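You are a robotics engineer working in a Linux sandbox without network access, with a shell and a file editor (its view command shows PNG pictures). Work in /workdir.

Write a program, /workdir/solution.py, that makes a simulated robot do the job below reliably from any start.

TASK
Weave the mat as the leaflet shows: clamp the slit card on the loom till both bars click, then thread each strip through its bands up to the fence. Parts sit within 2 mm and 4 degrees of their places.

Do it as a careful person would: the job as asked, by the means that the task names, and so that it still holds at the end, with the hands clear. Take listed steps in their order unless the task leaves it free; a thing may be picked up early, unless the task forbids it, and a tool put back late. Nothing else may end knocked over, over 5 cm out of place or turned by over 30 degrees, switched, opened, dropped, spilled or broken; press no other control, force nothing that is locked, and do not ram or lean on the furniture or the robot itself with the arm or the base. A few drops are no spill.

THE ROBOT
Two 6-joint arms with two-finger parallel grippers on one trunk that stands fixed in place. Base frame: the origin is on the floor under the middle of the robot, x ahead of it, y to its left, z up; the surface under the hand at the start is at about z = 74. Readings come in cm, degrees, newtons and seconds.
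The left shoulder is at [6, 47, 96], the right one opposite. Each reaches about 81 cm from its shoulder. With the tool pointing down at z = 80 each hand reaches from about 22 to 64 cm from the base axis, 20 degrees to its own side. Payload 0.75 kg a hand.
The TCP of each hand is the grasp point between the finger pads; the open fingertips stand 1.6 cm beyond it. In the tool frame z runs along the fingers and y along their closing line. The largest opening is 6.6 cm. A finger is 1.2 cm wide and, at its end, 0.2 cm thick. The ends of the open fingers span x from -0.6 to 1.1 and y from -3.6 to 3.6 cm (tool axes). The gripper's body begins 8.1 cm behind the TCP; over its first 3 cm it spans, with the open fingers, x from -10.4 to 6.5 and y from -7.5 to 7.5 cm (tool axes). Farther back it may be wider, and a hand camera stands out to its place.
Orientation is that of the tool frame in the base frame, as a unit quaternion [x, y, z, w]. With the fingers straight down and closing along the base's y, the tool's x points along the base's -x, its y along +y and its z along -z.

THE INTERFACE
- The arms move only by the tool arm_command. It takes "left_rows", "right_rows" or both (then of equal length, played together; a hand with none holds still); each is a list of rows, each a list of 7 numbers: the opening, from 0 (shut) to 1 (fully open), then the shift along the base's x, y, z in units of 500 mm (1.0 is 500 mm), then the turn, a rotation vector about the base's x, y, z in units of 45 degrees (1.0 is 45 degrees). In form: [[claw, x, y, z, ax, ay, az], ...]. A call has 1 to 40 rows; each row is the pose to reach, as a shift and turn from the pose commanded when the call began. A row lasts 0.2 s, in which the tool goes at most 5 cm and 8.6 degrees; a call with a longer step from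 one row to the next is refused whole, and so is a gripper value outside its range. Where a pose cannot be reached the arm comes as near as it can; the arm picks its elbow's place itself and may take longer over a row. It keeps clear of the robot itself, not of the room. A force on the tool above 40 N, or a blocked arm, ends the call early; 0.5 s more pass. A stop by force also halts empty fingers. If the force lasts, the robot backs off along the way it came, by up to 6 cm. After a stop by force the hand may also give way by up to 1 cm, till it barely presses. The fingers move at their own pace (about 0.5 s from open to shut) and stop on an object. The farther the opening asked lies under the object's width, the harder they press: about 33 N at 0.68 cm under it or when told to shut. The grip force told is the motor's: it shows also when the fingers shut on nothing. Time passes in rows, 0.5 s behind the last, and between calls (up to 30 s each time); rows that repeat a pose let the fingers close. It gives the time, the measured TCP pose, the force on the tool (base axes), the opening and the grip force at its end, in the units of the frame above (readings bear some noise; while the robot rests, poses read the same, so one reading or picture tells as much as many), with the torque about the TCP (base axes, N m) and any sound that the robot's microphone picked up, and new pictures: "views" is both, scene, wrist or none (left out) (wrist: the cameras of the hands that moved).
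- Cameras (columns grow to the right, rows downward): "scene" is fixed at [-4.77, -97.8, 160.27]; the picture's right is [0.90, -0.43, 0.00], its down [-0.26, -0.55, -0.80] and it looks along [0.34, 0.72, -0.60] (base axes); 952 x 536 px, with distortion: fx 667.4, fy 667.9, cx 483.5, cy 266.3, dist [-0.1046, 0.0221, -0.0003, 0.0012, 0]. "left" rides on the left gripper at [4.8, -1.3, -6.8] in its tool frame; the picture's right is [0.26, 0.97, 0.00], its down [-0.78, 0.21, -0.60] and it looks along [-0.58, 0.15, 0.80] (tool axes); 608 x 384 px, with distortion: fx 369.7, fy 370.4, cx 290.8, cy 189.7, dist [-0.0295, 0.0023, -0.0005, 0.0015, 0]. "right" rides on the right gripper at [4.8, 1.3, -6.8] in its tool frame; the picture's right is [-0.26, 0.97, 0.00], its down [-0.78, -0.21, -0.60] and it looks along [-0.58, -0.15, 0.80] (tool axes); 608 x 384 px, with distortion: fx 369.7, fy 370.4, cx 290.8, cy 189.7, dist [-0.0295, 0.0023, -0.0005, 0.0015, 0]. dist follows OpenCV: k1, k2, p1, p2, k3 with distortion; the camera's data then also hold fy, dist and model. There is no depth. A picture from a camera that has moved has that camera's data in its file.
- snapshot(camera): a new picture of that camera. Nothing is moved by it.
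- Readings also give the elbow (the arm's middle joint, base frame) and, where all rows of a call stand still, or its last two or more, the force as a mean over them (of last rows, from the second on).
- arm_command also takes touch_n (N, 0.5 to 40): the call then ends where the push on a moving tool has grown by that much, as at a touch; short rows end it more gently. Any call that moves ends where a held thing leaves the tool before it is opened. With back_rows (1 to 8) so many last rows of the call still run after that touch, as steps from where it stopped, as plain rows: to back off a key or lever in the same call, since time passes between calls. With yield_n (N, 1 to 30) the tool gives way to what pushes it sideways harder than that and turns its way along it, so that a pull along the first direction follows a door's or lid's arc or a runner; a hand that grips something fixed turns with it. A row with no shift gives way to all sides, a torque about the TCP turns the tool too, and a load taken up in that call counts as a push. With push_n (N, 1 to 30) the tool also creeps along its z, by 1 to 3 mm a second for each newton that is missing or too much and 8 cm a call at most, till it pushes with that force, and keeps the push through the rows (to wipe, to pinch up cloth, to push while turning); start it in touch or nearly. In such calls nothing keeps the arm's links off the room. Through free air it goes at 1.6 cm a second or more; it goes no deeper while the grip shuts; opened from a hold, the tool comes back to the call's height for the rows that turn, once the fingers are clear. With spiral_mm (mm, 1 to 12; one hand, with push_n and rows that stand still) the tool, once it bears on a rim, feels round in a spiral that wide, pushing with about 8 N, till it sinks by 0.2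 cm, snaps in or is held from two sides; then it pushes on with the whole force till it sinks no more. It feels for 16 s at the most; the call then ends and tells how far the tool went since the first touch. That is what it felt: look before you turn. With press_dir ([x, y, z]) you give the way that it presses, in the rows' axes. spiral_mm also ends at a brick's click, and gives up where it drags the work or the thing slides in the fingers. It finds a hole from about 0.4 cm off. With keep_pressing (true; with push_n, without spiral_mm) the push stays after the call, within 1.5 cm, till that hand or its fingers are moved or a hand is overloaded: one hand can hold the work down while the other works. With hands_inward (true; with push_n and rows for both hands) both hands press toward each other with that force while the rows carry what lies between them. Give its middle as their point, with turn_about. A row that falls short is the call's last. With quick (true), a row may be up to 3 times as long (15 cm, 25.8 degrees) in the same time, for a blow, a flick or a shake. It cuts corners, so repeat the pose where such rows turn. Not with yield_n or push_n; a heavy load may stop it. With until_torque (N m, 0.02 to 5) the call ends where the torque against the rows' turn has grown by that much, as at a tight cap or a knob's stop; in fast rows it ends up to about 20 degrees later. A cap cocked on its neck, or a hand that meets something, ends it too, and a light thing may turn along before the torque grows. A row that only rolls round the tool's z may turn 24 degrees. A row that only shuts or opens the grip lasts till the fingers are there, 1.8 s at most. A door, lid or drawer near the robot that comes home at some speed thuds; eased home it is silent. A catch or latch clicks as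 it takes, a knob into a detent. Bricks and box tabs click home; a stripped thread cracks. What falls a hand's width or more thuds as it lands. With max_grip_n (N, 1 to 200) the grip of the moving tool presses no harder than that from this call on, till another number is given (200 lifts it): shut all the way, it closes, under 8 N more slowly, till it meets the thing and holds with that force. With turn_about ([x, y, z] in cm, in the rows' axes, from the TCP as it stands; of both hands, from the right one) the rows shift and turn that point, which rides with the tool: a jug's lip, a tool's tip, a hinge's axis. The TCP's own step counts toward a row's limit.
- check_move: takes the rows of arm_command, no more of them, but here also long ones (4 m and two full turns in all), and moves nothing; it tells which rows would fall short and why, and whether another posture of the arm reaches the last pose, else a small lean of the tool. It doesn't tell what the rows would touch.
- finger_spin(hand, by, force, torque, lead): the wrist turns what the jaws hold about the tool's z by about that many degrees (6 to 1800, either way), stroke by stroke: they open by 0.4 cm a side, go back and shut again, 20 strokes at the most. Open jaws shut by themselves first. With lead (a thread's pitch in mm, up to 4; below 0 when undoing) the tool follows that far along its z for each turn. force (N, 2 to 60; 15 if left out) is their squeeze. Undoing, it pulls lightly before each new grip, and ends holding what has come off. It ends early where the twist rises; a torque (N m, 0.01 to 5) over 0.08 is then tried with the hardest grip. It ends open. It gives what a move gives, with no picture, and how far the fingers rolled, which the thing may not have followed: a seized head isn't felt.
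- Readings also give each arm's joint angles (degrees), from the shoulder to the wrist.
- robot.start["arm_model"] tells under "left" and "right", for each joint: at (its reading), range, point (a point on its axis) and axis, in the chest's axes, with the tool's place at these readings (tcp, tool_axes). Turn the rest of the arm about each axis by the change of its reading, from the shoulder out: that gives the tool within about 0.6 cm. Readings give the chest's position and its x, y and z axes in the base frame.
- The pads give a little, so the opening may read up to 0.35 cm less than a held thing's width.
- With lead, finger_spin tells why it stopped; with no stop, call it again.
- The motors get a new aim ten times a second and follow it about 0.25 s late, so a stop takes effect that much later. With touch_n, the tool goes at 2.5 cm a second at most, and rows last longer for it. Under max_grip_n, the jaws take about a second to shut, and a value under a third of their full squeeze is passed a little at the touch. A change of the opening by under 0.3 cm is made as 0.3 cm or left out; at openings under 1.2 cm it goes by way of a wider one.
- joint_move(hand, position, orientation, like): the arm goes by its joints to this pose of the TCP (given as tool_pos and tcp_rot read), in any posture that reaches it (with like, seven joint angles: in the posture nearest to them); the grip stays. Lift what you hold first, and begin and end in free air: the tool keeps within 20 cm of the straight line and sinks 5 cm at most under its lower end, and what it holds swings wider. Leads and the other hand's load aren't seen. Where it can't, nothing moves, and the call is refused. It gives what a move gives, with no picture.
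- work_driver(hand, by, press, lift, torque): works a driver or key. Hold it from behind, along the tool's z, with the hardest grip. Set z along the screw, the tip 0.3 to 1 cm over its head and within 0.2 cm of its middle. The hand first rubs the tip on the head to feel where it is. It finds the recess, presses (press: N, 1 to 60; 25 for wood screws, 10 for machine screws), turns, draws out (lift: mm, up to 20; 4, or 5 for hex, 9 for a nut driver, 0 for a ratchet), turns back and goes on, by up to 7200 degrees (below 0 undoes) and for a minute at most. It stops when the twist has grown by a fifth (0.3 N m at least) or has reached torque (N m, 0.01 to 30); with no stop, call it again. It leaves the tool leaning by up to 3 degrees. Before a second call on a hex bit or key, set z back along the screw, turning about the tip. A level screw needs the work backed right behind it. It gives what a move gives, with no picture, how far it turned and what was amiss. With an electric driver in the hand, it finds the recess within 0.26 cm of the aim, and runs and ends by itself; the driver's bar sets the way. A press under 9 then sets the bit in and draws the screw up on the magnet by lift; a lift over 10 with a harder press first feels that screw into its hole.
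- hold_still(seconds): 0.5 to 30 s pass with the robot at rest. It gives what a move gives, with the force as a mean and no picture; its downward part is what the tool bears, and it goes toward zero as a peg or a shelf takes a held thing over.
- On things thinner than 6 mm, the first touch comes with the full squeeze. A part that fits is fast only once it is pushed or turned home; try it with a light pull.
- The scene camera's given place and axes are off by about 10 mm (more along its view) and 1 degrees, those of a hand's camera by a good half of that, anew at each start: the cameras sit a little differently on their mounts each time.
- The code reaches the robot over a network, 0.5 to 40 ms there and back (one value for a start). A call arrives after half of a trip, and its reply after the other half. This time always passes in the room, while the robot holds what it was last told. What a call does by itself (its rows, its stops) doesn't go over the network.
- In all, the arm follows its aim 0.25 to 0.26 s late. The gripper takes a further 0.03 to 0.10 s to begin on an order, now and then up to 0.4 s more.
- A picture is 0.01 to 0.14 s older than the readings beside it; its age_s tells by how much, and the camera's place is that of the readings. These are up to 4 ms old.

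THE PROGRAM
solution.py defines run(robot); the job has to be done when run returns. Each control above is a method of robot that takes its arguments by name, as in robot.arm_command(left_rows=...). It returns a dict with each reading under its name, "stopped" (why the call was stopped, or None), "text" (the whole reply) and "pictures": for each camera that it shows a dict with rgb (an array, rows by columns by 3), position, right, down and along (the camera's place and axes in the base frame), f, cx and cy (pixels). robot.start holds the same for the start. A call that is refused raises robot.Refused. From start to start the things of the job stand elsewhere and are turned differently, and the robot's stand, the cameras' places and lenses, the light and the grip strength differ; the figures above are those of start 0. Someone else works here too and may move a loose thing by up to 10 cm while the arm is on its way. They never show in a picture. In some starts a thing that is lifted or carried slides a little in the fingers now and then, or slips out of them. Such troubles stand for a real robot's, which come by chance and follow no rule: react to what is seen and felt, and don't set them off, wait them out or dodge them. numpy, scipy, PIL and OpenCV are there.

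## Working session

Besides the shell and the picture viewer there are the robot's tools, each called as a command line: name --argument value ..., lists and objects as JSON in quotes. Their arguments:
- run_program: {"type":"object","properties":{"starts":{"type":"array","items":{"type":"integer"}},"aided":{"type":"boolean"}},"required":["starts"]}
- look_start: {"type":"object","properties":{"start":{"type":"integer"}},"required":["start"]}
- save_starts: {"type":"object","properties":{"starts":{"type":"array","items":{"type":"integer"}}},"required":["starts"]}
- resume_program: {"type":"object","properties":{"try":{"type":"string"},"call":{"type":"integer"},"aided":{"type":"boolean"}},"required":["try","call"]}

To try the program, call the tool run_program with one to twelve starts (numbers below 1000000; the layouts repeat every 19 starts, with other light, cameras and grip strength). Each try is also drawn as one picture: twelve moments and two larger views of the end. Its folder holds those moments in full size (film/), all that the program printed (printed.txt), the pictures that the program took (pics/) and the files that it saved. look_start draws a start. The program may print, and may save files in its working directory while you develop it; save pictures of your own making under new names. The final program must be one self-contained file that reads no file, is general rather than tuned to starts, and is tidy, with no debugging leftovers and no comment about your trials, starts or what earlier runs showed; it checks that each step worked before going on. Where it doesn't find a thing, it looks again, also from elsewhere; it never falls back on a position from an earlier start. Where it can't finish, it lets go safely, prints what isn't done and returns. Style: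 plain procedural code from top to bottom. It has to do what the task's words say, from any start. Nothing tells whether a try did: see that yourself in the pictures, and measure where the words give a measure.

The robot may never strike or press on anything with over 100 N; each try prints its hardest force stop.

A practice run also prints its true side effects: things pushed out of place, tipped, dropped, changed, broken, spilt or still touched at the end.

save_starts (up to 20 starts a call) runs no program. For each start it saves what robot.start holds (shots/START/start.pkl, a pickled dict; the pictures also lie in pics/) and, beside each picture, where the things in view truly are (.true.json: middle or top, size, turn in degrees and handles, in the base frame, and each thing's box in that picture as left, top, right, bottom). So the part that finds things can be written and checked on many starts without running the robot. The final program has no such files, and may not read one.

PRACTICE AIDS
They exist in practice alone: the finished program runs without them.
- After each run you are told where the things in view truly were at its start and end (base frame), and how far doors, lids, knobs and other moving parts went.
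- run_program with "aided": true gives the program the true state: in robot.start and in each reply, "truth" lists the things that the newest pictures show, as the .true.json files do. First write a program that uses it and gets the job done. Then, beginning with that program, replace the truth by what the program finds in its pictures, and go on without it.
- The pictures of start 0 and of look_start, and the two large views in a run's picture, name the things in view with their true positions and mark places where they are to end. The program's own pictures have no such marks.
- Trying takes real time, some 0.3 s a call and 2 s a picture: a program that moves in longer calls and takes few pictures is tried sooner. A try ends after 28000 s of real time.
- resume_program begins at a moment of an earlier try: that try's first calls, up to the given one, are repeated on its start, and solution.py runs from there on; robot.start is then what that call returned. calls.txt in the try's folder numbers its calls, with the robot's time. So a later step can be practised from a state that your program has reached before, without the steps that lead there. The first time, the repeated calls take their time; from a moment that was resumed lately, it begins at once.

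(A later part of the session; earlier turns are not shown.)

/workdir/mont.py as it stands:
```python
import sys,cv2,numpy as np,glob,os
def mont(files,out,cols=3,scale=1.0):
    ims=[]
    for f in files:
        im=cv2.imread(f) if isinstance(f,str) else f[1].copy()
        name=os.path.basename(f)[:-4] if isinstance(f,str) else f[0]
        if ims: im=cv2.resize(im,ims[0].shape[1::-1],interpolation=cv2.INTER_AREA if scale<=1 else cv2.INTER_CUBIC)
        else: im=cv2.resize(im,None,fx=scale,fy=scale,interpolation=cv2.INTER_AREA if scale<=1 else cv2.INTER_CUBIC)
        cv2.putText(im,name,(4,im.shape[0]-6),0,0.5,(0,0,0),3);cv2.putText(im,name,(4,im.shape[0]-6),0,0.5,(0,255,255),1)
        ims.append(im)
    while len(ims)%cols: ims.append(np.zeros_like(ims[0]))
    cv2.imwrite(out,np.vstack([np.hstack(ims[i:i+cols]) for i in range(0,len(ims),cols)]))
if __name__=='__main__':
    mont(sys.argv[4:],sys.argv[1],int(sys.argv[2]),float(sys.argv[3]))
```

View /workdir/my/a.png

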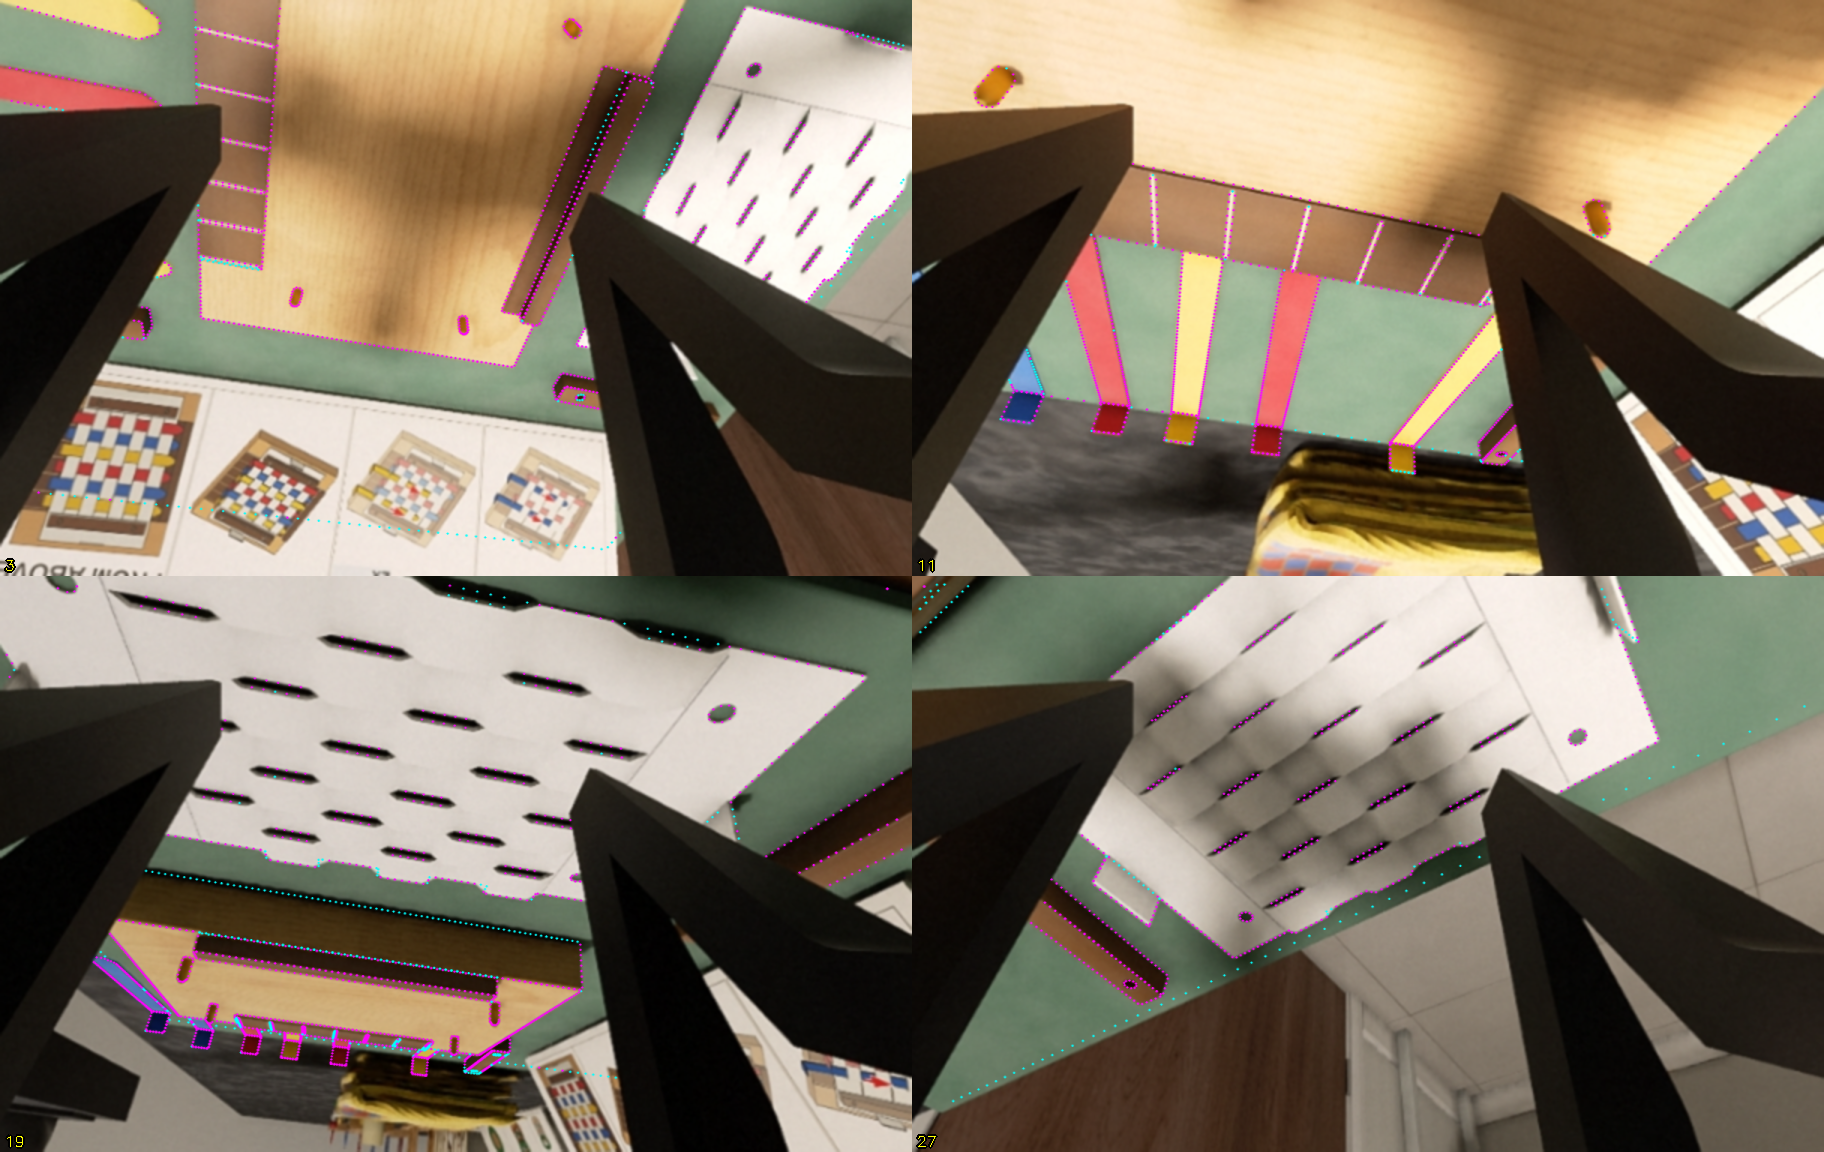

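```bash
cd /workdir; ls; ls dev runs my | head -120
```

```text
crop.py
dev
fing.py
fing2.py
fing3.py
fing4.py
fing5.py
geo1.py
geo2.py
m1.py
m2.py
mont.py
my
pics
runs
shots
show_truth.py
solution.py
start0
t1.py
dev:
D0.pkl
D1.pkl
M0.pkl
ba.py
base0.py
e1.py
e2.py
e3.py
geo0.py
kin.py
mounts.pkl
qm.py
vis.py

my:
a.png
b.png

runs:
002_start7
003_start2
003_start7
004_start17
004_start8
```

```bash
cd /workdir; cat dev/vis.py; cat dev/geo0.py
```

```text
import numpy as np, cv2
from scipy.spatial.transform import Rotation as Rot

RNG = np.random.default_rng(0)


def unit(v):
    v = np.asarray(v, float)
    return v / np.linalg.norm(v, axis=-1, keepdims=True)


def frame(p=(0, 0, 0), R=np.eye(3)):
    T = np.eye(4)
    T[:3, :3], T[:3, 3] = R, p
    return T


def inv(T):
    return frame(-T[:3, :3].T @ T[:3, 3], T[:3, :3].T)


def step(d):
    """The small motion with shift d[:3] and rotation vector d[3:]."""
    return frame(d[:3], cv2.Rodrigues(np.array(d[3:], float))[0])


def twist(T):
    return np.r_[T[:3, 3], Rot.from_matrix(T[:3, :3]).as_rotvec()]


def apply(T, points):
    return np.asarray(points, float) @ T[:3, :3].T + T[:3, 3]


def adjoint(T):
    """Carries a small motion from frame T into the frame that T is given in."""
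    R, A = T[:3, :3], np.zeros((6, 6))
    A[:3, :3] = A[3:, 3:] = R
    A[:3, 3:] = np.cross(T[:3, 3], R.T).T
    return A


COLOURS = {
    'table': (75, 73, 72), 'board': (125, 165, 135), 'wood': (235, 195, 130), 'wood side': (130, 98, 45),
    'walnut': (140, 95, 65), 'walnut side': (70, 45, 28), 'line': (235, 220, 195), 'brass': (175, 110, 20),
    'card': (235, 232, 226), 'card tab': (175, 172, 165), 'slit': (40, 40, 36), 'hole': (140, 150, 110),
    'red': (220, 80, 85), 'blue': (90, 145, 215), 'yellow': (240, 215, 95),
    'red tab': (140, 25, 30), 'blue tab': (25, 60, 125), 'yellow tab': (180, 140, 25),
    'finger': (38, 35, 30), 'unknown': (100, 100, 100)}
MATERIALS = list(COLOURS)
UNKNOWN = MATERIALS.index('unknown')


def tone(rgb):
    """Log brightness and two log colour ratios: their steps hardly depend on the light."""
    mix = np.array([[.2, .2, .2], [.7, -.7, 0], [.4, .4, -.8]], np.float32)
    return np.log(np.asarray(rgb, np.float32) + 20) @ mix.T


TONES = tone([COLOURS[m] for m in MATERIALS])


def flat(outline, z):
    return [(x, y, z) for x, y in outline]


def rect(x0, x1, y0, y1):
    return [(x0, y0), (x1, y0), (x1, y1), (x0, y1)]


def circle(x, y, r, n=10):
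    r = r / np.cos(np.pi / n)
    return [(x + r * np.cos(a), y + r * np.sin(a)) for a in np.arange(n) * 2 * np.pi / n]


def walls(low, high, material):
    return [([low[i - 1], low[i], high[i], high[i - 1]], material) for i in range(len(low))]


def prism(outline, z0, z1, top, side):
    return [(flat(outline, z1), top)] + walls(flat(outline, z0), flat(outline, z1), side)


def build(faces, spacing):
    """A model from convex faces (corners anticlockwise from outside), with points along their edges."""
    corners = [np.array(v, float) for v, _ in faces]
    a = np.vstack(corners)
    b = np.vstack([np.roll(v, -1, 0) for v in corners])
    owner = np.repeat(np.arange(len(faces)), [len(v) for v in corners])
    length = np.linalg.norm(b - a, axis=1)
    count = np.maximum(1, np.round(length / spacing)).astype(int)
    edge = np.repeat(np.arange(len(a)), count)
    share = np.concatenate([(np.arange(n) + .5) / n for n in count])
    return dict(a=a, b=b, first=np.searchsorted(owner, np.arange(len(faces))),
                normal=unit([np.cross(v, np.roll(v, -1, 0)).sum(0) for v in corners]),
                material=np.array([MATERIALS.index(m) for _, m in faces]),
                points=a[edge] + share[:, None] * (b - a)[edge], along=unit(b - a)[edge],
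                face=owner[edge], size=(length / count)[edge], edge=edge, share=share)


def prepare(picture):
    K = np.array([[picture['f'], 0, picture['cx']], [0, picture.get('fy', picture['f']), picture['cy']], [0, 0, 1]])
    rgb = np.ascontiguousarray(picture['rgb'])
    size = rgb.shape[1::-1]
    maps = cv2.initUndistortRectifyMap(K, np.array(picture.get('dist', np.zeros(5)), float), None, K, size, cv2.CV_32FC1)
    rgb = cv2.remap(rgb.astype(np.float32), *maps, cv2.INTER_LINEAR, borderMode=cv2.BORDER_REPLICATE)
    return dict(rgb=cv2.GaussianBlur(rgb, (0, 0), .6), K=K, size=np.array(size), blurred={})


def project(view, points):
    K = view['K']
    return points[..., :2] / np.maximum(points[..., 2:], .1) * [K[0, 0], K[1, 1]] + K[:2, 2]


def rays(view, pixels):
    K = view['K']
    return np.c_[(pixels - K[:2, 2]) / [K[0, 0], K[1, 1]], np.ones(len(pixels))]


def cast(scene, ray):
    """Depth and material of what each ray meets first; scene lists models with their poses in the camera."""
    depth, material = np.full(len(ray), 1e4), np.zeros(len(ray), int)
    for model, T in scene:
        eye = inv(T)[:3, 3]
        r = (ray @ T[:3, :3]).astype(np.float32)
        sides = np.cross(model['a'] - eye, model['b'] - eye).astype(np.float32)
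        height = np.sum(model['normal'] * (model['a'][model['first']] - eye), 1)
        face, i = np.nonzero(np.logical_and.reduceat(sides @ r.T <= 0, model['first']) & (height < -1e-6)[:, None])
        d = height[face] / np.minimum(np.sum(model['normal'][face] * r[i], 1), -1e-9)
        order = np.argsort(-d)
        order = order[d[order] < depth[i[order]]]
        depth[i[order]], material[i[order]] = d[order], model['material'][face[order]]
    return depth, material


def edge_geometry(view, model, T, ids):
    """Pixels of edge points, their outward normals, and how the pixels move with the model."""
    X = model['points'][ids]
    P = apply(T, X)
    pixel = project(view, P)
    along = project(view, P + .01 * model['along'][ids] @ T[:3, :3].T) - pixel
    scale = np.linalg.norm(along, axis=1) + 1e-9
    normal = np.c_[-along[:, 1], along[:, 0]] / scale[:, None]
    z = np.maximum(P[:, 2], .1)[:, None, None]
    lens = view['K'][0, 0] / z * (T[:2, :3] - P[:, :2, None] / z * T[2, :3])
    return pixel, normal, np.concatenate([lens, np.cross(X[:, None], lens)], 2), 100 * scale * model['size'][ids]


def visible_edges(view, model, T, others):
    """The edge points that should show, with the step in tone that is expected across each."""
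    eye = inv(T)[:3, 3]
    P = apply(T, model['points'])
    pixel = project(view, P)
    facing = np.sum(model['normal'][model['face']] * (eye - model['points']), 1) > 0
    ids = np.nonzero(facing & (P[:, 2] > 1) & np.all((pixel > 4) & (pixel < view['size'] - 5), 1)
                     & (model['material'][model['face']] != UNKNOWN))[0]
    pixel, normal, _, _ = edge_geometry(view, model, T, ids)
    depth, met = cast(others + [(model, T)], rays(view, np.vstack([pixel - .4 * normal, pixel + .15 * normal, pixel + 1.5 * normal])))
    depth, met, own = depth.reshape(3, -1), met.reshape(3, -1), model['material'][model['face'][ids]]
    keep = (met[0] == own) & (met[1] != own) & (met[2] != UNKNOWN) & (met[1] != UNKNOWN) & (depth[1] > P[ids, 2] * .99)
    return ids[keep], unit(TONES[own[keep]] - TONES[met[1][keep]] + 1e-6)


def lookup(image, pixels):
    pixels = np.ascontiguousarray(pixels, np.float32)
    return cv2.remap(image, pixels, None, cv2.INTER_LINEAR, borderMode=cv2.BORDER_REPLICATE)


def agreement(found, expected):
    return np.sum(found * expected, -1) / (np.sqrt(np.sum(found * found, -1)) + .08)


def contrast_score(view, pixel, normal, expected, blur):
    """How well the picture's steps in tone agree with the expected ones; one row of points per guess."""
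    if blur not in view['blurred']:
        view['blurred'][blur] = cv2.GaussianBlur(tone(view['rgb']), (0, 0), .6 * blur)
    image = view['blurred'][blur]
    found = lookup(image, pixel - blur * normal) - lookup(image, pixel + blur * normal)
    inside = np.all((pixel > 0) & (pixel < view['size'] - 1), -1)
    return np.maximum(agreement(found, expected), 0) ** 2 * inside


def find_edges(view, pixel, normal, expected, reach):
    """Offset along each normal to the best fitting edge, and how well that edge fits."""
    n = int(np.ceil(reach)) + 3
    offsets = np.arange(-n, n + 1.)
    line = pixel[:, None] + offsets[None, :, None] * normal[:, None]
    side = (normal[:, ::-1] * [1, -1])[:, None]
    rgb = (lookup(view['rgb'], line - side) + lookup(view['rgb'], line) + lookup(view['rgb'], line + side)) / 3
    tones = tone(rgb)
    fits = agreement(tones[:, :-4] - tones[:, 4:], expected[:, None])
    slope = np.linalg.norm(rgb[:, 1:-3] - rgb[:, 3:-1], axis=2)
    peak = (slope[:, 1:-1] >= slope[:, :-2]) & (slope[:, 1:-1] > slope[:, 2:])
    fits = np.maximum(fits[:, 1:-1], 0) * peak
    best = np.argmax(fits ** 2 * np.exp(-.5 * (offsets[3:-3] / reach) ** 2), 1)
    row = np.arange(len(pixel))
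    lo, mid, hi = (np.log(slope[row, best + k] + 1) for k in range(3))
    return offsets[3:-3][best] + np.clip(.5 * (hi - lo) / np.maximum(2 * mid - lo - hi, 1e-6), -.5, .5), fits[row, best]


def search_pose(view, model, T, cov, others):
    """Draws guesses from the pose's uncertainty and narrows them down to those that fit the picture."""
    mean, spread, prior = np.zeros(6), cov * 1.5, np.linalg.inv(cov)
    for _ in range(8):
        pose = T @ step(mean)
        ids, expected = visible_edges(view, model, pose, others)
        if len(ids) < 8:
            break
        pixel, normal, J, size = edge_geometry(view, model, pose, ids)
        sigma = np.sqrt(np.median(np.einsum('nij,jk,nik->n', J, spread, J)) / 2)
        if sigma < 1.5:
            break
        some = RNG.choice(len(ids), 150, p=size / size.sum())
        guesses = RNG.normal(size=(1200 if sigma > 6 else 400, 6)) @ np.linalg.cholesky(spread).T
        moved = pixel[some] + (guesses @ J[some].reshape(-1, 6).T).reshape(len(guesses), -1, 2)
        score = contrast_score(view, moved, normal[some], expected[some], 6 if sigma > 12 else 3 if sigma > 5 else 1.5).mean(1)
        score -= .001 * np.sum((guesses + mean) @ prior * (guesses + mean), 1)
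        best = guesses[np.argsort(-score)[:12]]
        mean, spread = mean + best[:5].mean(0), .7 * np.cov(best.T) + .04 * spread
    return mean


def fit_pose(view, model, T, cov, others):
    """Fits a model's edges to the picture, from pose T with covariance cov."""
    d, prior = search_pose(view, model, T, cov, others), np.linalg.inv(cov)
    for reach in (5, 4, 3, 2, 2):
        pose = T @ step(d)
        if reach in (5, 3):
            ids, expected = visible_edges(view, model, pose, others)
        if len(ids) < 8:
            return None
        pixel, normal, J, size = edge_geometry(view, model, pose, ids)
        offset, fits = find_edges(view, pixel, normal, expected, reach)
        J, size = np.einsum('ni,nij->nj', normal, J), np.minimum(size, 10)
        target = offset + J @ d
        for _ in range(4):
            error = target - J @ d
            weight = (fits > .3) * fits * size / 8 / (1 + (error / (.45 * reach)) ** 2) ** 2
            info, pull = J.T @ (J * weight[:, None]), J.T @ (weight * target)
            d = np.linalg.solve(info + prior, pull)
    good = (fits > .3) & (np.abs(target - J @ d) < 1.3)
    return dict(d=d, info=info, pull=pull, share=size[good].sum() / size.sum(), length=size[good].sum(),
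                ids=ids, good=good, found=pixel + offset[:, None] * normal, weight=weight, pixel=pixel, fits=fits)
from vis import *
G=dict(b0=29.,b1=30.,b2=30.,tl=11.2,l0=10.5,l1=9.5,lx=12.,hx=8.4,hy=5.,bhy=5.,lh=3.0,pl=7.35,p0=7.1,pt=.1,pitch=2.4,lw=.06,f0=7.1,f1=8.3,f2=9.5,fh=1.1,fl=7.35,px=8.4,py=5.,pr=.25,ph=.85,ph2=1.1,pr2=.1,
 ct=.08,cr=.3,hr=.33,tw=2.,tt=.1,sw=.95,sw2=1.2,bhr=.3,st=.06,stt=.1,sc=1.0,sn=.25,shw=.85,sl=8.2,cw=7.,cl=11.0,th=2.,sth=2.,bl=6.6,bw=.8,bh=1.4,
 ax=.9,bx=-.092,az=1.6,bz=1.577,ay=0.,at=.177,cx=2.086,cy=2.83,dx=-2.25,dy=0.595,ex=2.0)
def loom_faces(g):
    F=prism(rect(-12,12,-10.5,9.5),-g['lh'],0,'wood','wood side')
    F+=prism(rect(-g['pl'],g['pl'],-10.5,-g['p0']),0,g['pt'],'walnut','walnut')
    F+=[(flat(rect(i*g['pitch']-g['lw'],i*g['pitch']+g['lw'],-10.4,-g['p0']-.1),g['pt']+.005),'line') for i in range(-3,4)]
    F+=prism(rect(-g['fl'],g['fl'],g['f0'],g['f1']),0,g['pt'],'walnut','walnut')
    F+=prism(rect(-g['fl'],g['fl'],g['f1'],g['f2']),0,g['fh'],'walnut','walnut side')
    for x in(-g['px'],g['px']):
        for y in(-g['py'],g['py']):
            a,b,c=flat(circle(x,y,g['pr'],8),0),flat(circle(x,y,g['pr'],8),g['ph']),flat(circle(x,y,g['pr2'],8),g['ph2'])
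            F+=walls(a,b,'brass')+walls(b,c,'brass')+[(c,'brass')]
    return F
def card_faces(g):
    t,W,L=g['ct'],g['cw'],g['cl']; top=t+g['cr']
    F=[(flat(rect(-L,L,-W,W),t),'card')]
    F+=[(flat(circle(x,y,g['hr']),t+.005),'hole') for x in(-g['hx'],g['hx']) for y in(-g['hy'],g['hy'])]
    F+=prism(rect(-g['tl'],-g['tl']+g['tt'],-g['tw'],g['tw']),0,g['th'],'card tab','card tab')+prism(rect(g['tl']-g['tt'],g['tl'],-g['tw'],g['tw']),0,g['th'],'card tab','card tab')
    for lane in range(6):
        x=(lane-2.5)*g['pitch']
        for band in range(1-lane%2,7,2):
            y0,y1=(band-3.5)*W/3.5,(band-2.5)*W/3.5
            F.append((flat(rect(x-g['sw'],x+g['sw'],y0,y1),top),'card'))
            ring=[(x-g['sw2'],top/2),(x-g['sw'],t),(x+g['sw'],t),(x+g['sw2'],top/2),(x+g['sw'],top-t),(x-g['sw'],top-t)]
            F+=[([(u,y0,z) for u,z in ring],'slit'),([(u,y1,z) for u,z in ring[::-1]],'slit')]
    return F
def bar_faces(g):
    return prism(rect(-g['bw'],g['bw'],-g['bl'],g['bl']),0,g['bh'],'walnut','walnut side')+[(flat(circle(0,y,g['bhr']),g['bh']+.005),'slit') for y in(-g['bhy'],g['bhy'])]
def strip_faces(g,c):
    w,l=g['shw'],g['sl']
    return [(flat([(-w,-l),(w,-l),(w,l-g['sc']),(g['sn'],l),(-g['sn'],l),(-w,l-g['sc'])],g['st']),c)]+prism(rect(-w,w,-l,-l+g['stt']),0,g['sth'],c+' tab',c+' tab')
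def board_faces(g):
    o=rect(-g['b0'],29,-g['b1'],g['b2'])
    return [(flat(o,0),'board')]+walls(flat(o,-.9),flat(o,0),'table')
def finger_faces(g,gap):
    A=(g['ax'],g['ay'],g['az']);B=(g['bx'],g['ay'],g['bz']);A2=(g['ax'],g['at'],g['az']);B2=(g['bx'],g['at'],g['bz'])
    C=(g['cx'],g['cy'],-4.4);D=(g['dx'],g['dy'],-4.4);E=(g['ex'],g['dy'],-4.4);H=(g['dx'],g['cy'],-4.4)
    F=[[A,B,D],[A,D,E],[A,E,C],[A,C,A2],[A2,C,H,B2],[B,B2,H,D],[A,A2,B2,B]]
    ring=[(-3.,-4.),(-3.,-8.),(3.6,-8.),(3.6,-5.7),(2.25,-3.9)]
    lo,hi=[(x,.45,z) for x,z in ring],[(x,3.4,z) for x,z in ring]
    F=[(f,'finger') for f in F]+walls(hi,lo,'unknown')+[(lo,'unknown')]
    out=[]
    for s in(1,-1):
        out+=[([(x,s*(y+gap/2),z) for x,y,z in f[::s]],m) for f,m in F]
    return out
def cam_pose(p):
    R=np.array([p['right'],p['down'],p['along']]).T; U,_,V=np.linalg.svd(R)
    return frame(p['position'],U@V)
def tool_pose(h,r): return frame(r[h+'_tool_pos'],Rot.from_quat(r[h+'_tcp_rot']).as_matrix())
def draw(view,fits,sc=2):
    im=cv2.resize(view['rgb'][:,:,::-1].clip(0,255).astype(np.uint8),None,fx=sc,fy=sc,interpolation=cv2.INTER_CUBIC)
    for f in fits:
        if f is None: continue
        for p,g in zip(f['pixel'],f['good']):
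            cv2.circle(im,tuple(np.round(((p+.5)*sc-.5)*8).astype(int).tolist()),8,(255,0,255) if g else (255,255,0),-1,cv2.LINE_AA,3)
    return im
```

```bash
cd /workdir; cat dev/base0.py dev/kin.py dev/qm.py dev/e3.py
```

```text
import pickle, time
import numpy as np, cv2
from scipy.spatial.transform import Rotation as Rot

LOG=[]
S={}
SH={'left':np.array([6,47,96.]),'right':np.array([6,-47,96.])}
def unit(v):
    v=np.asarray(v,float); return v/np.linalg.norm(v)
def begin(robot):
    S['robot']=robot; S['last']=robot.start
    S['claw']={h:min(1,robot.start[h+'_finger_gap']/6.59) for h in SH}
    for h in SH:
        if robot.start[h+'_finger_force']>5: S['claw'][h]=0
    LOG.append(('start',None,robot.start))
def pose(h,r=None):
    r=r or S['last']
    return np.array(r[h+'_tool_pos'],float),Rot.from_quat(r[h+'_tcp_rot']).as_matrix()
def call(tag,**kw):
    r=S['robot'].arm_command(**kw); S['last']=r; LOG.append((tag,kw,r))
    if r['stopped']: print(tag,'STOPPED',r['stopped'])
    return r
def rows_for(dp,rv,claw,step=3.,astep=7.,hold=0):
    n=int(max(1,np.ceil(np.linalg.norm(dp)/step),np.ceil(np.degrees(np.linalg.norm(rv))/astep)))
    rows=[[float(claw)]+list(np.asarray(dp,float)*k/n/50)+list(np.degrees(rv)*k/n/45) for k in range(1,n+1)]
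    return rows+[rows[-1]]*hold
def rel(h,dp=(0,0,0),rv=(0,0,0),claw=None,tag='rel',step=3.,astep=7.,hold=0,**kw):
    if claw is not None: S['claw'][h]=claw
    return call(tag,**{h+'_rows':rows_for(np.array(dp,float),np.array(rv,float),S['claw'][h],step,astep,hold)},**kw)
def goto(h,p,R,claw=None,tag='goto',n=1,**kw):
    for i in range(n):
        p0,R0=pose(h)
        r=rel(h,np.array(p)-p0,Rot.from_matrix(R@R0.T).as_rotvec(),claw,tag,**kw)
        p1,R1=pose(h)
        print(tag,h,'err',np.round(p1-p,2),np.round(np.degrees(Rot.from_matrix(R1@R.T).as_rotvec()),2),'F',r[h+'_contact_force'],'q',r[h+'_joint angles'])
    return r
def down(yaw=0,tilt=0,toward=0):
    R=Rot.from_euler('z',yaw,degrees=True).as_matrix()@np.diag([-1.,1,-1])
    a=np.radians(toward)
    return Rot.from_rotvec(np.radians(tilt)*np.array([np.sin(a),-np.cos(a),0])).as_matrix()@R
def snap(c,tag='snap'):
    r=S['robot'].snapshot(camera=c); LOG.append((tag,dict(camera=c,last={k:v for k,v in S['last'].items() if k!='pictures'}),r)); return r
def finish():
    pickle.dump(LOG,open('log.pkl','wb'))
CAMP={'left':np.array([4.8,-1.3,-6.8]),'right':np.array([4.8,1.3,-6.8])}
CAMA={'left':unit([-.58,.15,.8]),'right':unit([-.58,-.15,.8])}
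CAMD={'left':unit([-.78,.21,-.6]),'right':unit([-.78,-.21,-.6])}
def look(h,target,dist,R,up=0.15,claw=None,tag='look'):
    p=np.array(target,float)-R@(CAMP[h]+dist*unit(CAMA[h]-up*CAMD[h]))
    print('look from',np.round(p,1),'wrist',np.round(np.linalg.norm(p-20*R[:,2]-SH[h]),1))
    goto(h,p,R,claw,tag)
    return snap(h,tag)
import numpy as np
from scipy.spatial.transform import Rotation as Rot
SH={'left':np.array([6,47,96.]),'right':np.array([6,-47,96.])}
def rx(a): c,s=np.cos(a),np.sin(a); return np.array([[1,0,0],[0,c,-s],[0,s,c]])
def ry(a): c,s=np.cos(a),np.sin(a); return np.array([[c,0,s],[0,1,0],[-s,0,c]])
def rz(a): c,s=np.cos(a),np.sin(a); return np.array([[c,-s,0],[s,c,0],[0,0,1]])
UPPER=np.array([5.955,0,30.]); FORE=30.; HAND=19.975
SIGN={'left':np.array([-1,1,1,-1,1,-1.]),'right':np.ones(6)}
def fk(h,q,full=False):
    R0=rz(q[0]); R1=R0@ry(q[1]); e=SH[h]+R1@UPPER; R2=R1@ry(q[2]); w=e+FORE*R2[:,0]
    R3=R2@rx(q[3]); R4=R3@ry(q[4]); R=R4@rx(q[5])@ry(np.pi/2); p=w+HAND*R[:,2]
    if not full: return p,R
    ax=np.array([[0,0,1.],R0[:,1],R0[:,1],R2[:,0],R3[:,1],R4[:,0]]); pt=np.array([SH[h],SH[h],e,w,w,w])
    return p,R,np.vstack([np.cross(ax,p-pt).T,ax.T]),e,w
def ik(h,p,R):
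    w=p-HAND*R[:,2]-SH[h]; q0=np.arctan2(w[1],w[0]); r=np.hypot(w[0],w[1]); d=np.hypot(r,w[2])
    U=np.linalg.norm(UPPER); b=np.arctan2(UPPER[0],UPPER[2])
    if d>U+FORE: return None
    a=np.arccos((U*U+d*d-FORE**2)/(2*U*d)); q1=np.arctan2(r,w[2])-a-b
    q2=np.pi-np.arccos((U*U+FORE**2-d*d)/(2*U*FORE))+b-np.pi/2
    M=(rz(q0)@ry(q1+q2)).T@R@ry(-np.pi/2)
    return np.array([q0,q1,q2,np.arctan2(M[1,0],-M[2,0]),np.arccos(np.clip(M[0,0],-1,1)),np.arctan2(M[0,1],M[0,2])])
def qread(h,r):
    a=np.array(r[h+'_joint angles'])[[0,1,3,4,5,6]]-[0,0,90,0,0,0]
    return np.radians(a)*SIGN[h]
def rpose(h,r):
    return np.array(r[h+'_tool_pos'],float),Rot.from_quat(r[h+'_tcp_rot']).as_matrix()
CMD={}
LO=np.radians([-170,-100,-70,-170,8,-170]); HI=np.radians([170,67,85,170,120,170])
def qmove(h,qs,tag,hold=0,**kw):
    p0,R0=CMD[h]; rows=[]
    for q in qs:
        p,R=fk(h,q); rows.append([S['claw'][h]]+list((p-p0)/50)+list(np.degrees(Rot.from_matrix(R@R0.T).as_rotvec())/45))
    rows+=[rows[-1]]*hold
    CMD[h]=(p,R)
    r=S['robot'].arm_command(**{h+'_rows':rows},**kw); S['last']=r; LOG.append((tag,dict(h=h,q=np.array(qs[-1]),qs=np.array(qs),claw=S['claw'][h]),r))
    if r['stopped']: print(tag,r['stopped'])
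    for l in r['text'].split('\n'):
        if 'reach' in l or 'sound' in l or 'heard' in l: print(tag,l)
    return r
def qgo(h,q,tag,**kw):
    q0=ik(h,*CMD[h])
    for n in range(1,81):
        qs=[q0+(q-q0)*k/n for k in range(n+1)]; P=[fk(h,x) for x in qs]
        if all(np.linalg.norm(a[0]-b[0])<3.5 and Rot.from_matrix(a[1]@b[1].T).magnitude()<np.radians(7.5) for a,b in zip(P,P[1:])): break
    qs=qs[1:]
    while len(qs)>20:
        qmove(h,qs[:18],'via'); qs=qs[18:]
    return qmove(h,qs,tag,**kw)
def sync(h,p,R):
    r=S['robot'].joint_move(hand=h,position=list(map(float,p)),orientation=list(Rot.from_matrix(R).as_quat())); S['last']=r
    CMD[h]=(np.array(p,float),R); LOG.append(('sync',dict(h=h,q=ik(h,*CMD[h])),r))
def run(robot):
    begin(robot)
    loom=np.array([t['centre'] for t in robot.start['truth'] if t['name']=='weaving loom'][0])+[0,.5,1]
    rng=np.random.default_rng(int(loom[0]*7+loom[1]*3))
    try:
        sync('right',[32,-36,100],down()); sync('left',[32,36,100],down())
        for h in SH:
            home=ik(h,*CMD[h]); qs=[]
            while len(qs)<22:
                d=loom-SH[h]; az=np.degrees(np.arctan2(d[1],d[0]))
                R=down(az+rng.uniform(-150,150),rng.uniform(0,50),az+rng.uniform(-70,70))
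                v=R@unit(CAMA[h]-.15*CAMD[h])
                if v[2]>-.6: continue
                p=loom+rng.normal(size=3)*[2,2,0]-R@CAMP[h]-rng.uniform(17,28)*v
                q=ik(h,p,R)
                if q is None or (q<LO).any() or (q>HI).any() or p[2]<83.5: continue
                B=np.array([[x,y,z] for x in(-12,7) for y in(-8,8) for z in(-7,-14)])@R.T+p
                if B[:,2].min()<84 or B[:,0].max()>loom[0]+20: continue
                qs.append(q)
            qs.sort(key=lambda q:q[5]+rng.normal()*.7)
            for i,q in enumerate(qs):
                qgo(h,q,'look',views='wrist',hold=1)
                if i in (5,15):
                    for k in range(2):
                        qgo(h,q+np.radians([2,-2,-2,4,4,4])*(1-2*k)*.7,'away'); qgo(h,q,'again',views='wrist',hold=1)
                if i==11:
                    for c in (.8,.6,.4,.2,0,1):
                        S['claw'][h]=c; qmove(h,[q],'finger',hold=2,views='wrist')
            qgo(h,home,'home')
    finally:
        finish()
```

```bash
cd /workdir; cat geo1.py geo2.py dev/ba.py; cat fing4.py
```

```text
import pickle,sys,time; sys.path.insert(0,'dev')
from ba import *
from kin import rz
from mont import mont
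np.set_printoptions(precision=3,suppress=True,linewidth=200)
M0=pickle.load(open('dev/M0.pkl','rb'))
def objects(truth):
    O=[]
    for t in truth:
        n=t['name']
        if 'yaw' not in t or t['tilt']: continue
        T=frame(t['centre'][:2]+[t['foot_top_z'][0]],rz(np.radians(t['yaw']+90)))
        if n=='slit card': O.append(['card',T])
        elif n=='clamp bar': O.append(['bar',T])
        elif n.endswith('strip'): O.append([n.split()[0],T])
        elif n=='weaving loom': O.append(['loom',T@frame([0,.5,0])])
        elif n=='weaving board': O.append(['board',T])
    return O
def faces_of(k,g):
    if k=='loom': return [(np.array(f)+[0,0,g['lh']],m) for f,m in loom_faces(g)]
    return {'card':card_faces,'bar':bar_faces,'board':board_faces}[k](g) if k in('card','bar','board') else strip_faces(g,k)
def mount(h,r):
    v=prepare(r['pictures'][h]); A=adjoint(M0[h]); cov=A@np.diag([.45,.45,.6]+[.008]*3)**2@A.T
    f=max((fit_pose(v,build(finger_faces(G,r[h+'_finger_gap']),.1),inv(M0[h]),cov,[]) for k in range(6)),key=lambda f:f['share'])
    return inv(inv(M0[h])@step(f['d']))
if __name__=='__main__':
    D=[]
    for run in ['002_start7','004_start17','004_start8']:
        L=pickle.load(open(f'runs/{run}/log.pkl','rb')); O=objects(L[0][2]['truth']); M={h:mount(h,L[0][2]) for h in M0}
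        world=build([(apply(T,f),m) for k,T in O for f,m in faces_of(k,G)],.5)
        P=[]; last=L[0][2]
        for i,(t,kw,r) in enumerate(L):
            if 'time' in r: last=r
            for h in M0:
                if h not in (r.get('pictures') or {}) or t=='finger': continue
                v=prepare(r['pictures'][h]); tool=tool_pose(h,last); C=tool@M[h]; A=adjoint(tool); cov=A@np.diag([.6]*3+[.04]*3)**2@A.T
                fg=[(build(finger_faces(G,last[h+'_finger_gap']),1),inv(M[h]))]
                best=None
                for k in range(3):
                    f=fit_pose(v,dict(world,points=apply(inv(tool),world['points']),a=apply(inv(tool),world['a']),b=apply(inv(tool),world['b']),normal=world['normal']@tool[:3,:3],along=world['along']@tool[:3,:3]),inv(M[h]),np.diag([.6]*3+[.04]*3)**2,fg)
                    if best is None or f['share']>best['share']: best=f
                f=best; true=tool@inv(step(f['d']))
                print(run,i,h,round(f['share'],2),true[:3,3]-tool[:3,3],np.degrees(Rot.from_matrix(true[:3,:3]@tool[:3,:3].T).as_rotvec()))
                P.append(dict(i=i,h=h,tag=t,pic=r['pictures'][h],r={k:x for k,x in last.items() if k!='pictures'},kw=kw,C=true@M[h],share=f['share'],f=f))
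        D.append(dict(run=run,O=O,M=M,P=P))
    pickle.dump(D,open('dev/D0.pkl','wb'))
    mont([(str(p['i']),draw(prepare(p['pic']),[p['f']],2)) for p in [D[0]['P'][k] for k in(2,5,10,20)]],'my/a.png',2,.75)
import pickle,sys,time; sys.path.insert(0,'dev')
from geo1 import *
D=pickle.load(open(sys.argv[1],'rb')); g=dict(G); g.update(D[0].get('g',{}))
KEYS={'loom':'lh pl p0 pt pitch lw f0 f1 f2 fh fl px py pr ph ph2 pr2'.split(),'card':'ct cr hr tw tt sw sw2 cw cl th tl hx hy pitch'.split(),'bar':'bhr bl bw bh bhy'.split(),'board':'b0 b1 b2'.split()}
for c in('red','blue','yellow'): KEYS[c]='st stt sc sn shw sl sth'.split()
keys=sorted(set(sum(KEYS.values(),[]))); n=len(keys); N=n
for d in D:
    d['P']=[p for p in d['P'] if p['r'][p['h']+'_finger_gap']>6]
    d['oi']=N; N+=3*len(d['O']); d['ci']=N; N+=6*len(d['P'])
for it,reach in enumerate(eval(sys.argv[2])):
    H=np.zeros((N,N)); b=np.zeros(N); H[range(n),range(n)]+=100; i=np.arange(n,N); H[i,i]+=3
    mod={k:build(faces_of(k,g),.3 if k!='board' else 1) for k in KEYS}; DG={k:dgeo(lambda g:faces_of(k,g),g,KEYS[k]) for k in KEYS}
    fg=build(finger_faces(g,6.6),1); stat={k:[] for k in KEYS}
    for d in D:
        for pi,p in enumerate(d['P']):
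            v=prepare(p['pic']); Ci=inv(p['C']); sc=[(mod[k],Ci@T) for k,T in d['O']]; p['ms']=[]; p['H']=np.zeros((6,6))
            for oi,(k,T) in enumerate(d['O']):
                try: m=measure(v,*sc[oi],sc[:oi]+sc[oi+1:]+[(fg,inv(d['M'][p['h']]))],reach,DG[k])
                except ValueError: m=None
                if m is None: continue
                m['k']=k; p['ms'].append(m); stat[k]+=list(m['good'])
                Jc=-m['J']@adjoint(inv(sc[oi][1]))
                J=np.c_[m['Jg'],m['J'][:,[0,1,5]]*(k not in('loom','board')),Jc]
                idx=np.r_[[keys.index(x) for x in KEYS[k]],d['oi']+3*oi+np.arange(3),d['ci']+6*pi+np.arange(6)]
                H[np.ix_(idx,idx)]+=J.T@(J*m['w'][:,None]); b[idx]+=J.T@(m['w']*m['off']); p['H']+=Jc.T@(Jc*m['w'][:,None])
    x=np.linalg.solve(H,b)*1.3
    for k,y in zip(keys,x): g[k]+=y
    for k in('tt','stt','pt','ct','st'): g[k]=max(g[k],.02)
    for d in D:
        for oi,o in enumerate(d['O']): y=x[d['oi']+3*oi:][:3]; o[1]=o[1]@step([y[0],y[1],0,0,0,y[2]])
        for pi,p in enumerate(d['P']): p['C']=p['C']@step(x[d['ci']+6*pi:][:6])
    print({k:round(float(np.mean(s)),2) for k,s in stat.items()})
for k in('loom','card','bar','board','red'): print({x:round(float(g[x]),3) for x in KEYS[k]})
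D[0]['g']=g; pickle.dump(D,open('dev/D1.pkl','wb'))
mont([(str(p['i']),draw(prepare(p['pic']),p['ms'],2)) for p in [D[0]['P'][k] for k in(2,5,9,13)]],'my/a.png',2,.75)
from geo0 import *
def ab(faces):
    c=[np.array(v,float) for v,_ in faces]; return np.vstack(c),np.vstack([np.roll(v,-1,0) for v in c])
def dgeo(fn,g,keys):
    a0,b0=ab(fn(g)); out=[]
    for k in keys:
        g2=dict(g); g2[k]+=1e-3; a,b=ab(fn(g2)); out.append(((a-a0)*1e3,(b-b0)*1e3))
    return np.array([o[0] for o in out]),np.array([o[1] for o in out])
def measure(view,model,T,others,reach,D):
    ids,exp=visible_edges(view,model,T,others)
    if len(ids)<3: return None
    pixel,normal,J,size=edge_geometry(view,model,T,ids)
    off,fits=find_edges(view,pixel,normal,exp,reach)
    J=np.einsum('ni,nij->nj',normal,J)
    e,s=model['edge'][ids],model['share'][ids][None,:,None]
    Jg=np.einsum('knj,nj->nk',D[0][:,e]*(1-s)+D[1][:,e]*s,J[:,:3])
    w=(fits>.3)*fits*np.minimum(size,10)/8/(1+(off/(.45*reach))**2)**2
    return dict(J=J,Jg=Jg,off=off,w=w,pixel=pixel,good=(fits>.3)&(abs(off)<1),ids=ids,exp=exp,normal=normal,fits=fits)
import pickle,sys,time; sys.path.insert(0,'dev')
from ba import *
from mont import mont
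np.set_printoptions(precision=3,suppress=True,linewidth=200)
M0=pickle.load(open('dev/M0.pkl','rb'))
g=dict(G); g.update(ax=.87,bx=-.12,az=1.6,bz=1.6,ay=0.02,at=.18,cx=2.05,cy=2.8,dx=-2.28,dy=.6)
V=[];C=[];H=[]
for s in range(20):
    st=pickle.load(open(f'shots/{s}/start.pkl','rb'))
    for h in M0: V.append((len(C),prepare(st['pictures'][h]),st[h+'_finger_gap'])); C.append(M0[h].copy()); H.append(h)
for s,run in((17,'004'),(8,'004')):
    for t,kw,r in pickle.load(open(f'runs/{run}_start{s}/log.pkl','rb')):
        if t=='finger' and r[kw['h']+'_finger_gap']>1: V.append((2*s+(kw['h']=='right'),prepare(r['pictures'][kw['h']]),r[kw['h']+'_finger_gap']))
t0=time.time(); ims=[]
for c,v,gap in V[:40]:
    T=inv(C[c]); A=adjoint(C[c]); cov=A@np.diag([.45]*3+[.01]*3)**2@A.T
    f=fit_pose(v,build(finger_faces(g,gap),.1),T,cov,[]); C[c]=inv(T@step(f['d'])); print(round(f['share'],2),end=' '); v['blurred'].clear()
print(time.time()-t0)
keys=['ax','bx','az','bz','ay','at','cx','cy','dx','dy']; n=len(keys); N=n+6*len(C)
for it,reach in enumerate([6]*8+[4,4,3,3,3,3]):
    Hs=np.zeros((N,N)); b=np.zeros(N); ss=[];ms=[]
    Hs[:n,:n]+=np.eye(n)*1
    for c,v,gap in V:
        fn=lambda g:finger_faces(g,gap)
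        m=measure(v,build(fn(g),.1),inv(C[c]),[],reach,dgeo(fn,g,keys)); ms.append(m)
        idx=np.r_[np.arange(n),n+6*c+np.arange(6)]; J=np.c_[m['Jg'],-m['J']@adjoint(C[c])]
        w=m['w']*10*(m['good'].mean()>.75 or gap<6)*(10 if gap<6 else 1)
        Hs[np.ix_(idx,idx)]+=J.T@(J*w[:,None]); b[idx]+=J.T@(w*m['off']); ss.append((m['good'].mean(),np.median(abs(m['off']))))
    W=1/np.array([.35]*3+[.007]*3)**2
    for c in range(len(C)):
        i=n+6*c+np.arange(6); Hs[i,i]+=W; b[i]-=W*twist(inv(M0[H[c]])@C[c])
    d=np.linalg.solve(Hs,b)
    for k,x in zip(keys,d): g[k]+=x
    for c in range(len(C)): C[c]=C[c]@step(d[n+6*c:n+6*c+6])
    print(np.mean(ss,0),{k:round(float(g[k]),3) for k in keys})
print(np.sqrt(np.diag(np.linalg.inv(Hs)))[:n])
E=np.array([twist(inv(M0[h])@c) for h,c in zip(H,C)]); print(E.std(0)); print(np.c_[np.linalg.norm(E[:,:3],axis=1),np.degrees(np.linalg.norm(E[:,3:],axis=1)),np.array(ss)[:40,0]].T)
pickle.dump(C,open('dev/mounts.pkl','wb'))
mont([(str(i),draw(V[i][1],[ms[i]],1)) for i in(0,1,5,8,41,42,45,46,50)],'my/a.png',3,1)

for c,px in((34,(100,141)),(34,(560,233)),(35,(450,173)),(16,(100,157))):
    r=rays(V[0][1],np.array([px],float))[0]@C[c][:3,:3].T; o=C[c][:3,3]
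    print([(o+r*(z-o[2])/r[2]).round(2).tolist() for z in(-5.5,-5,-4.5,-4)])
```

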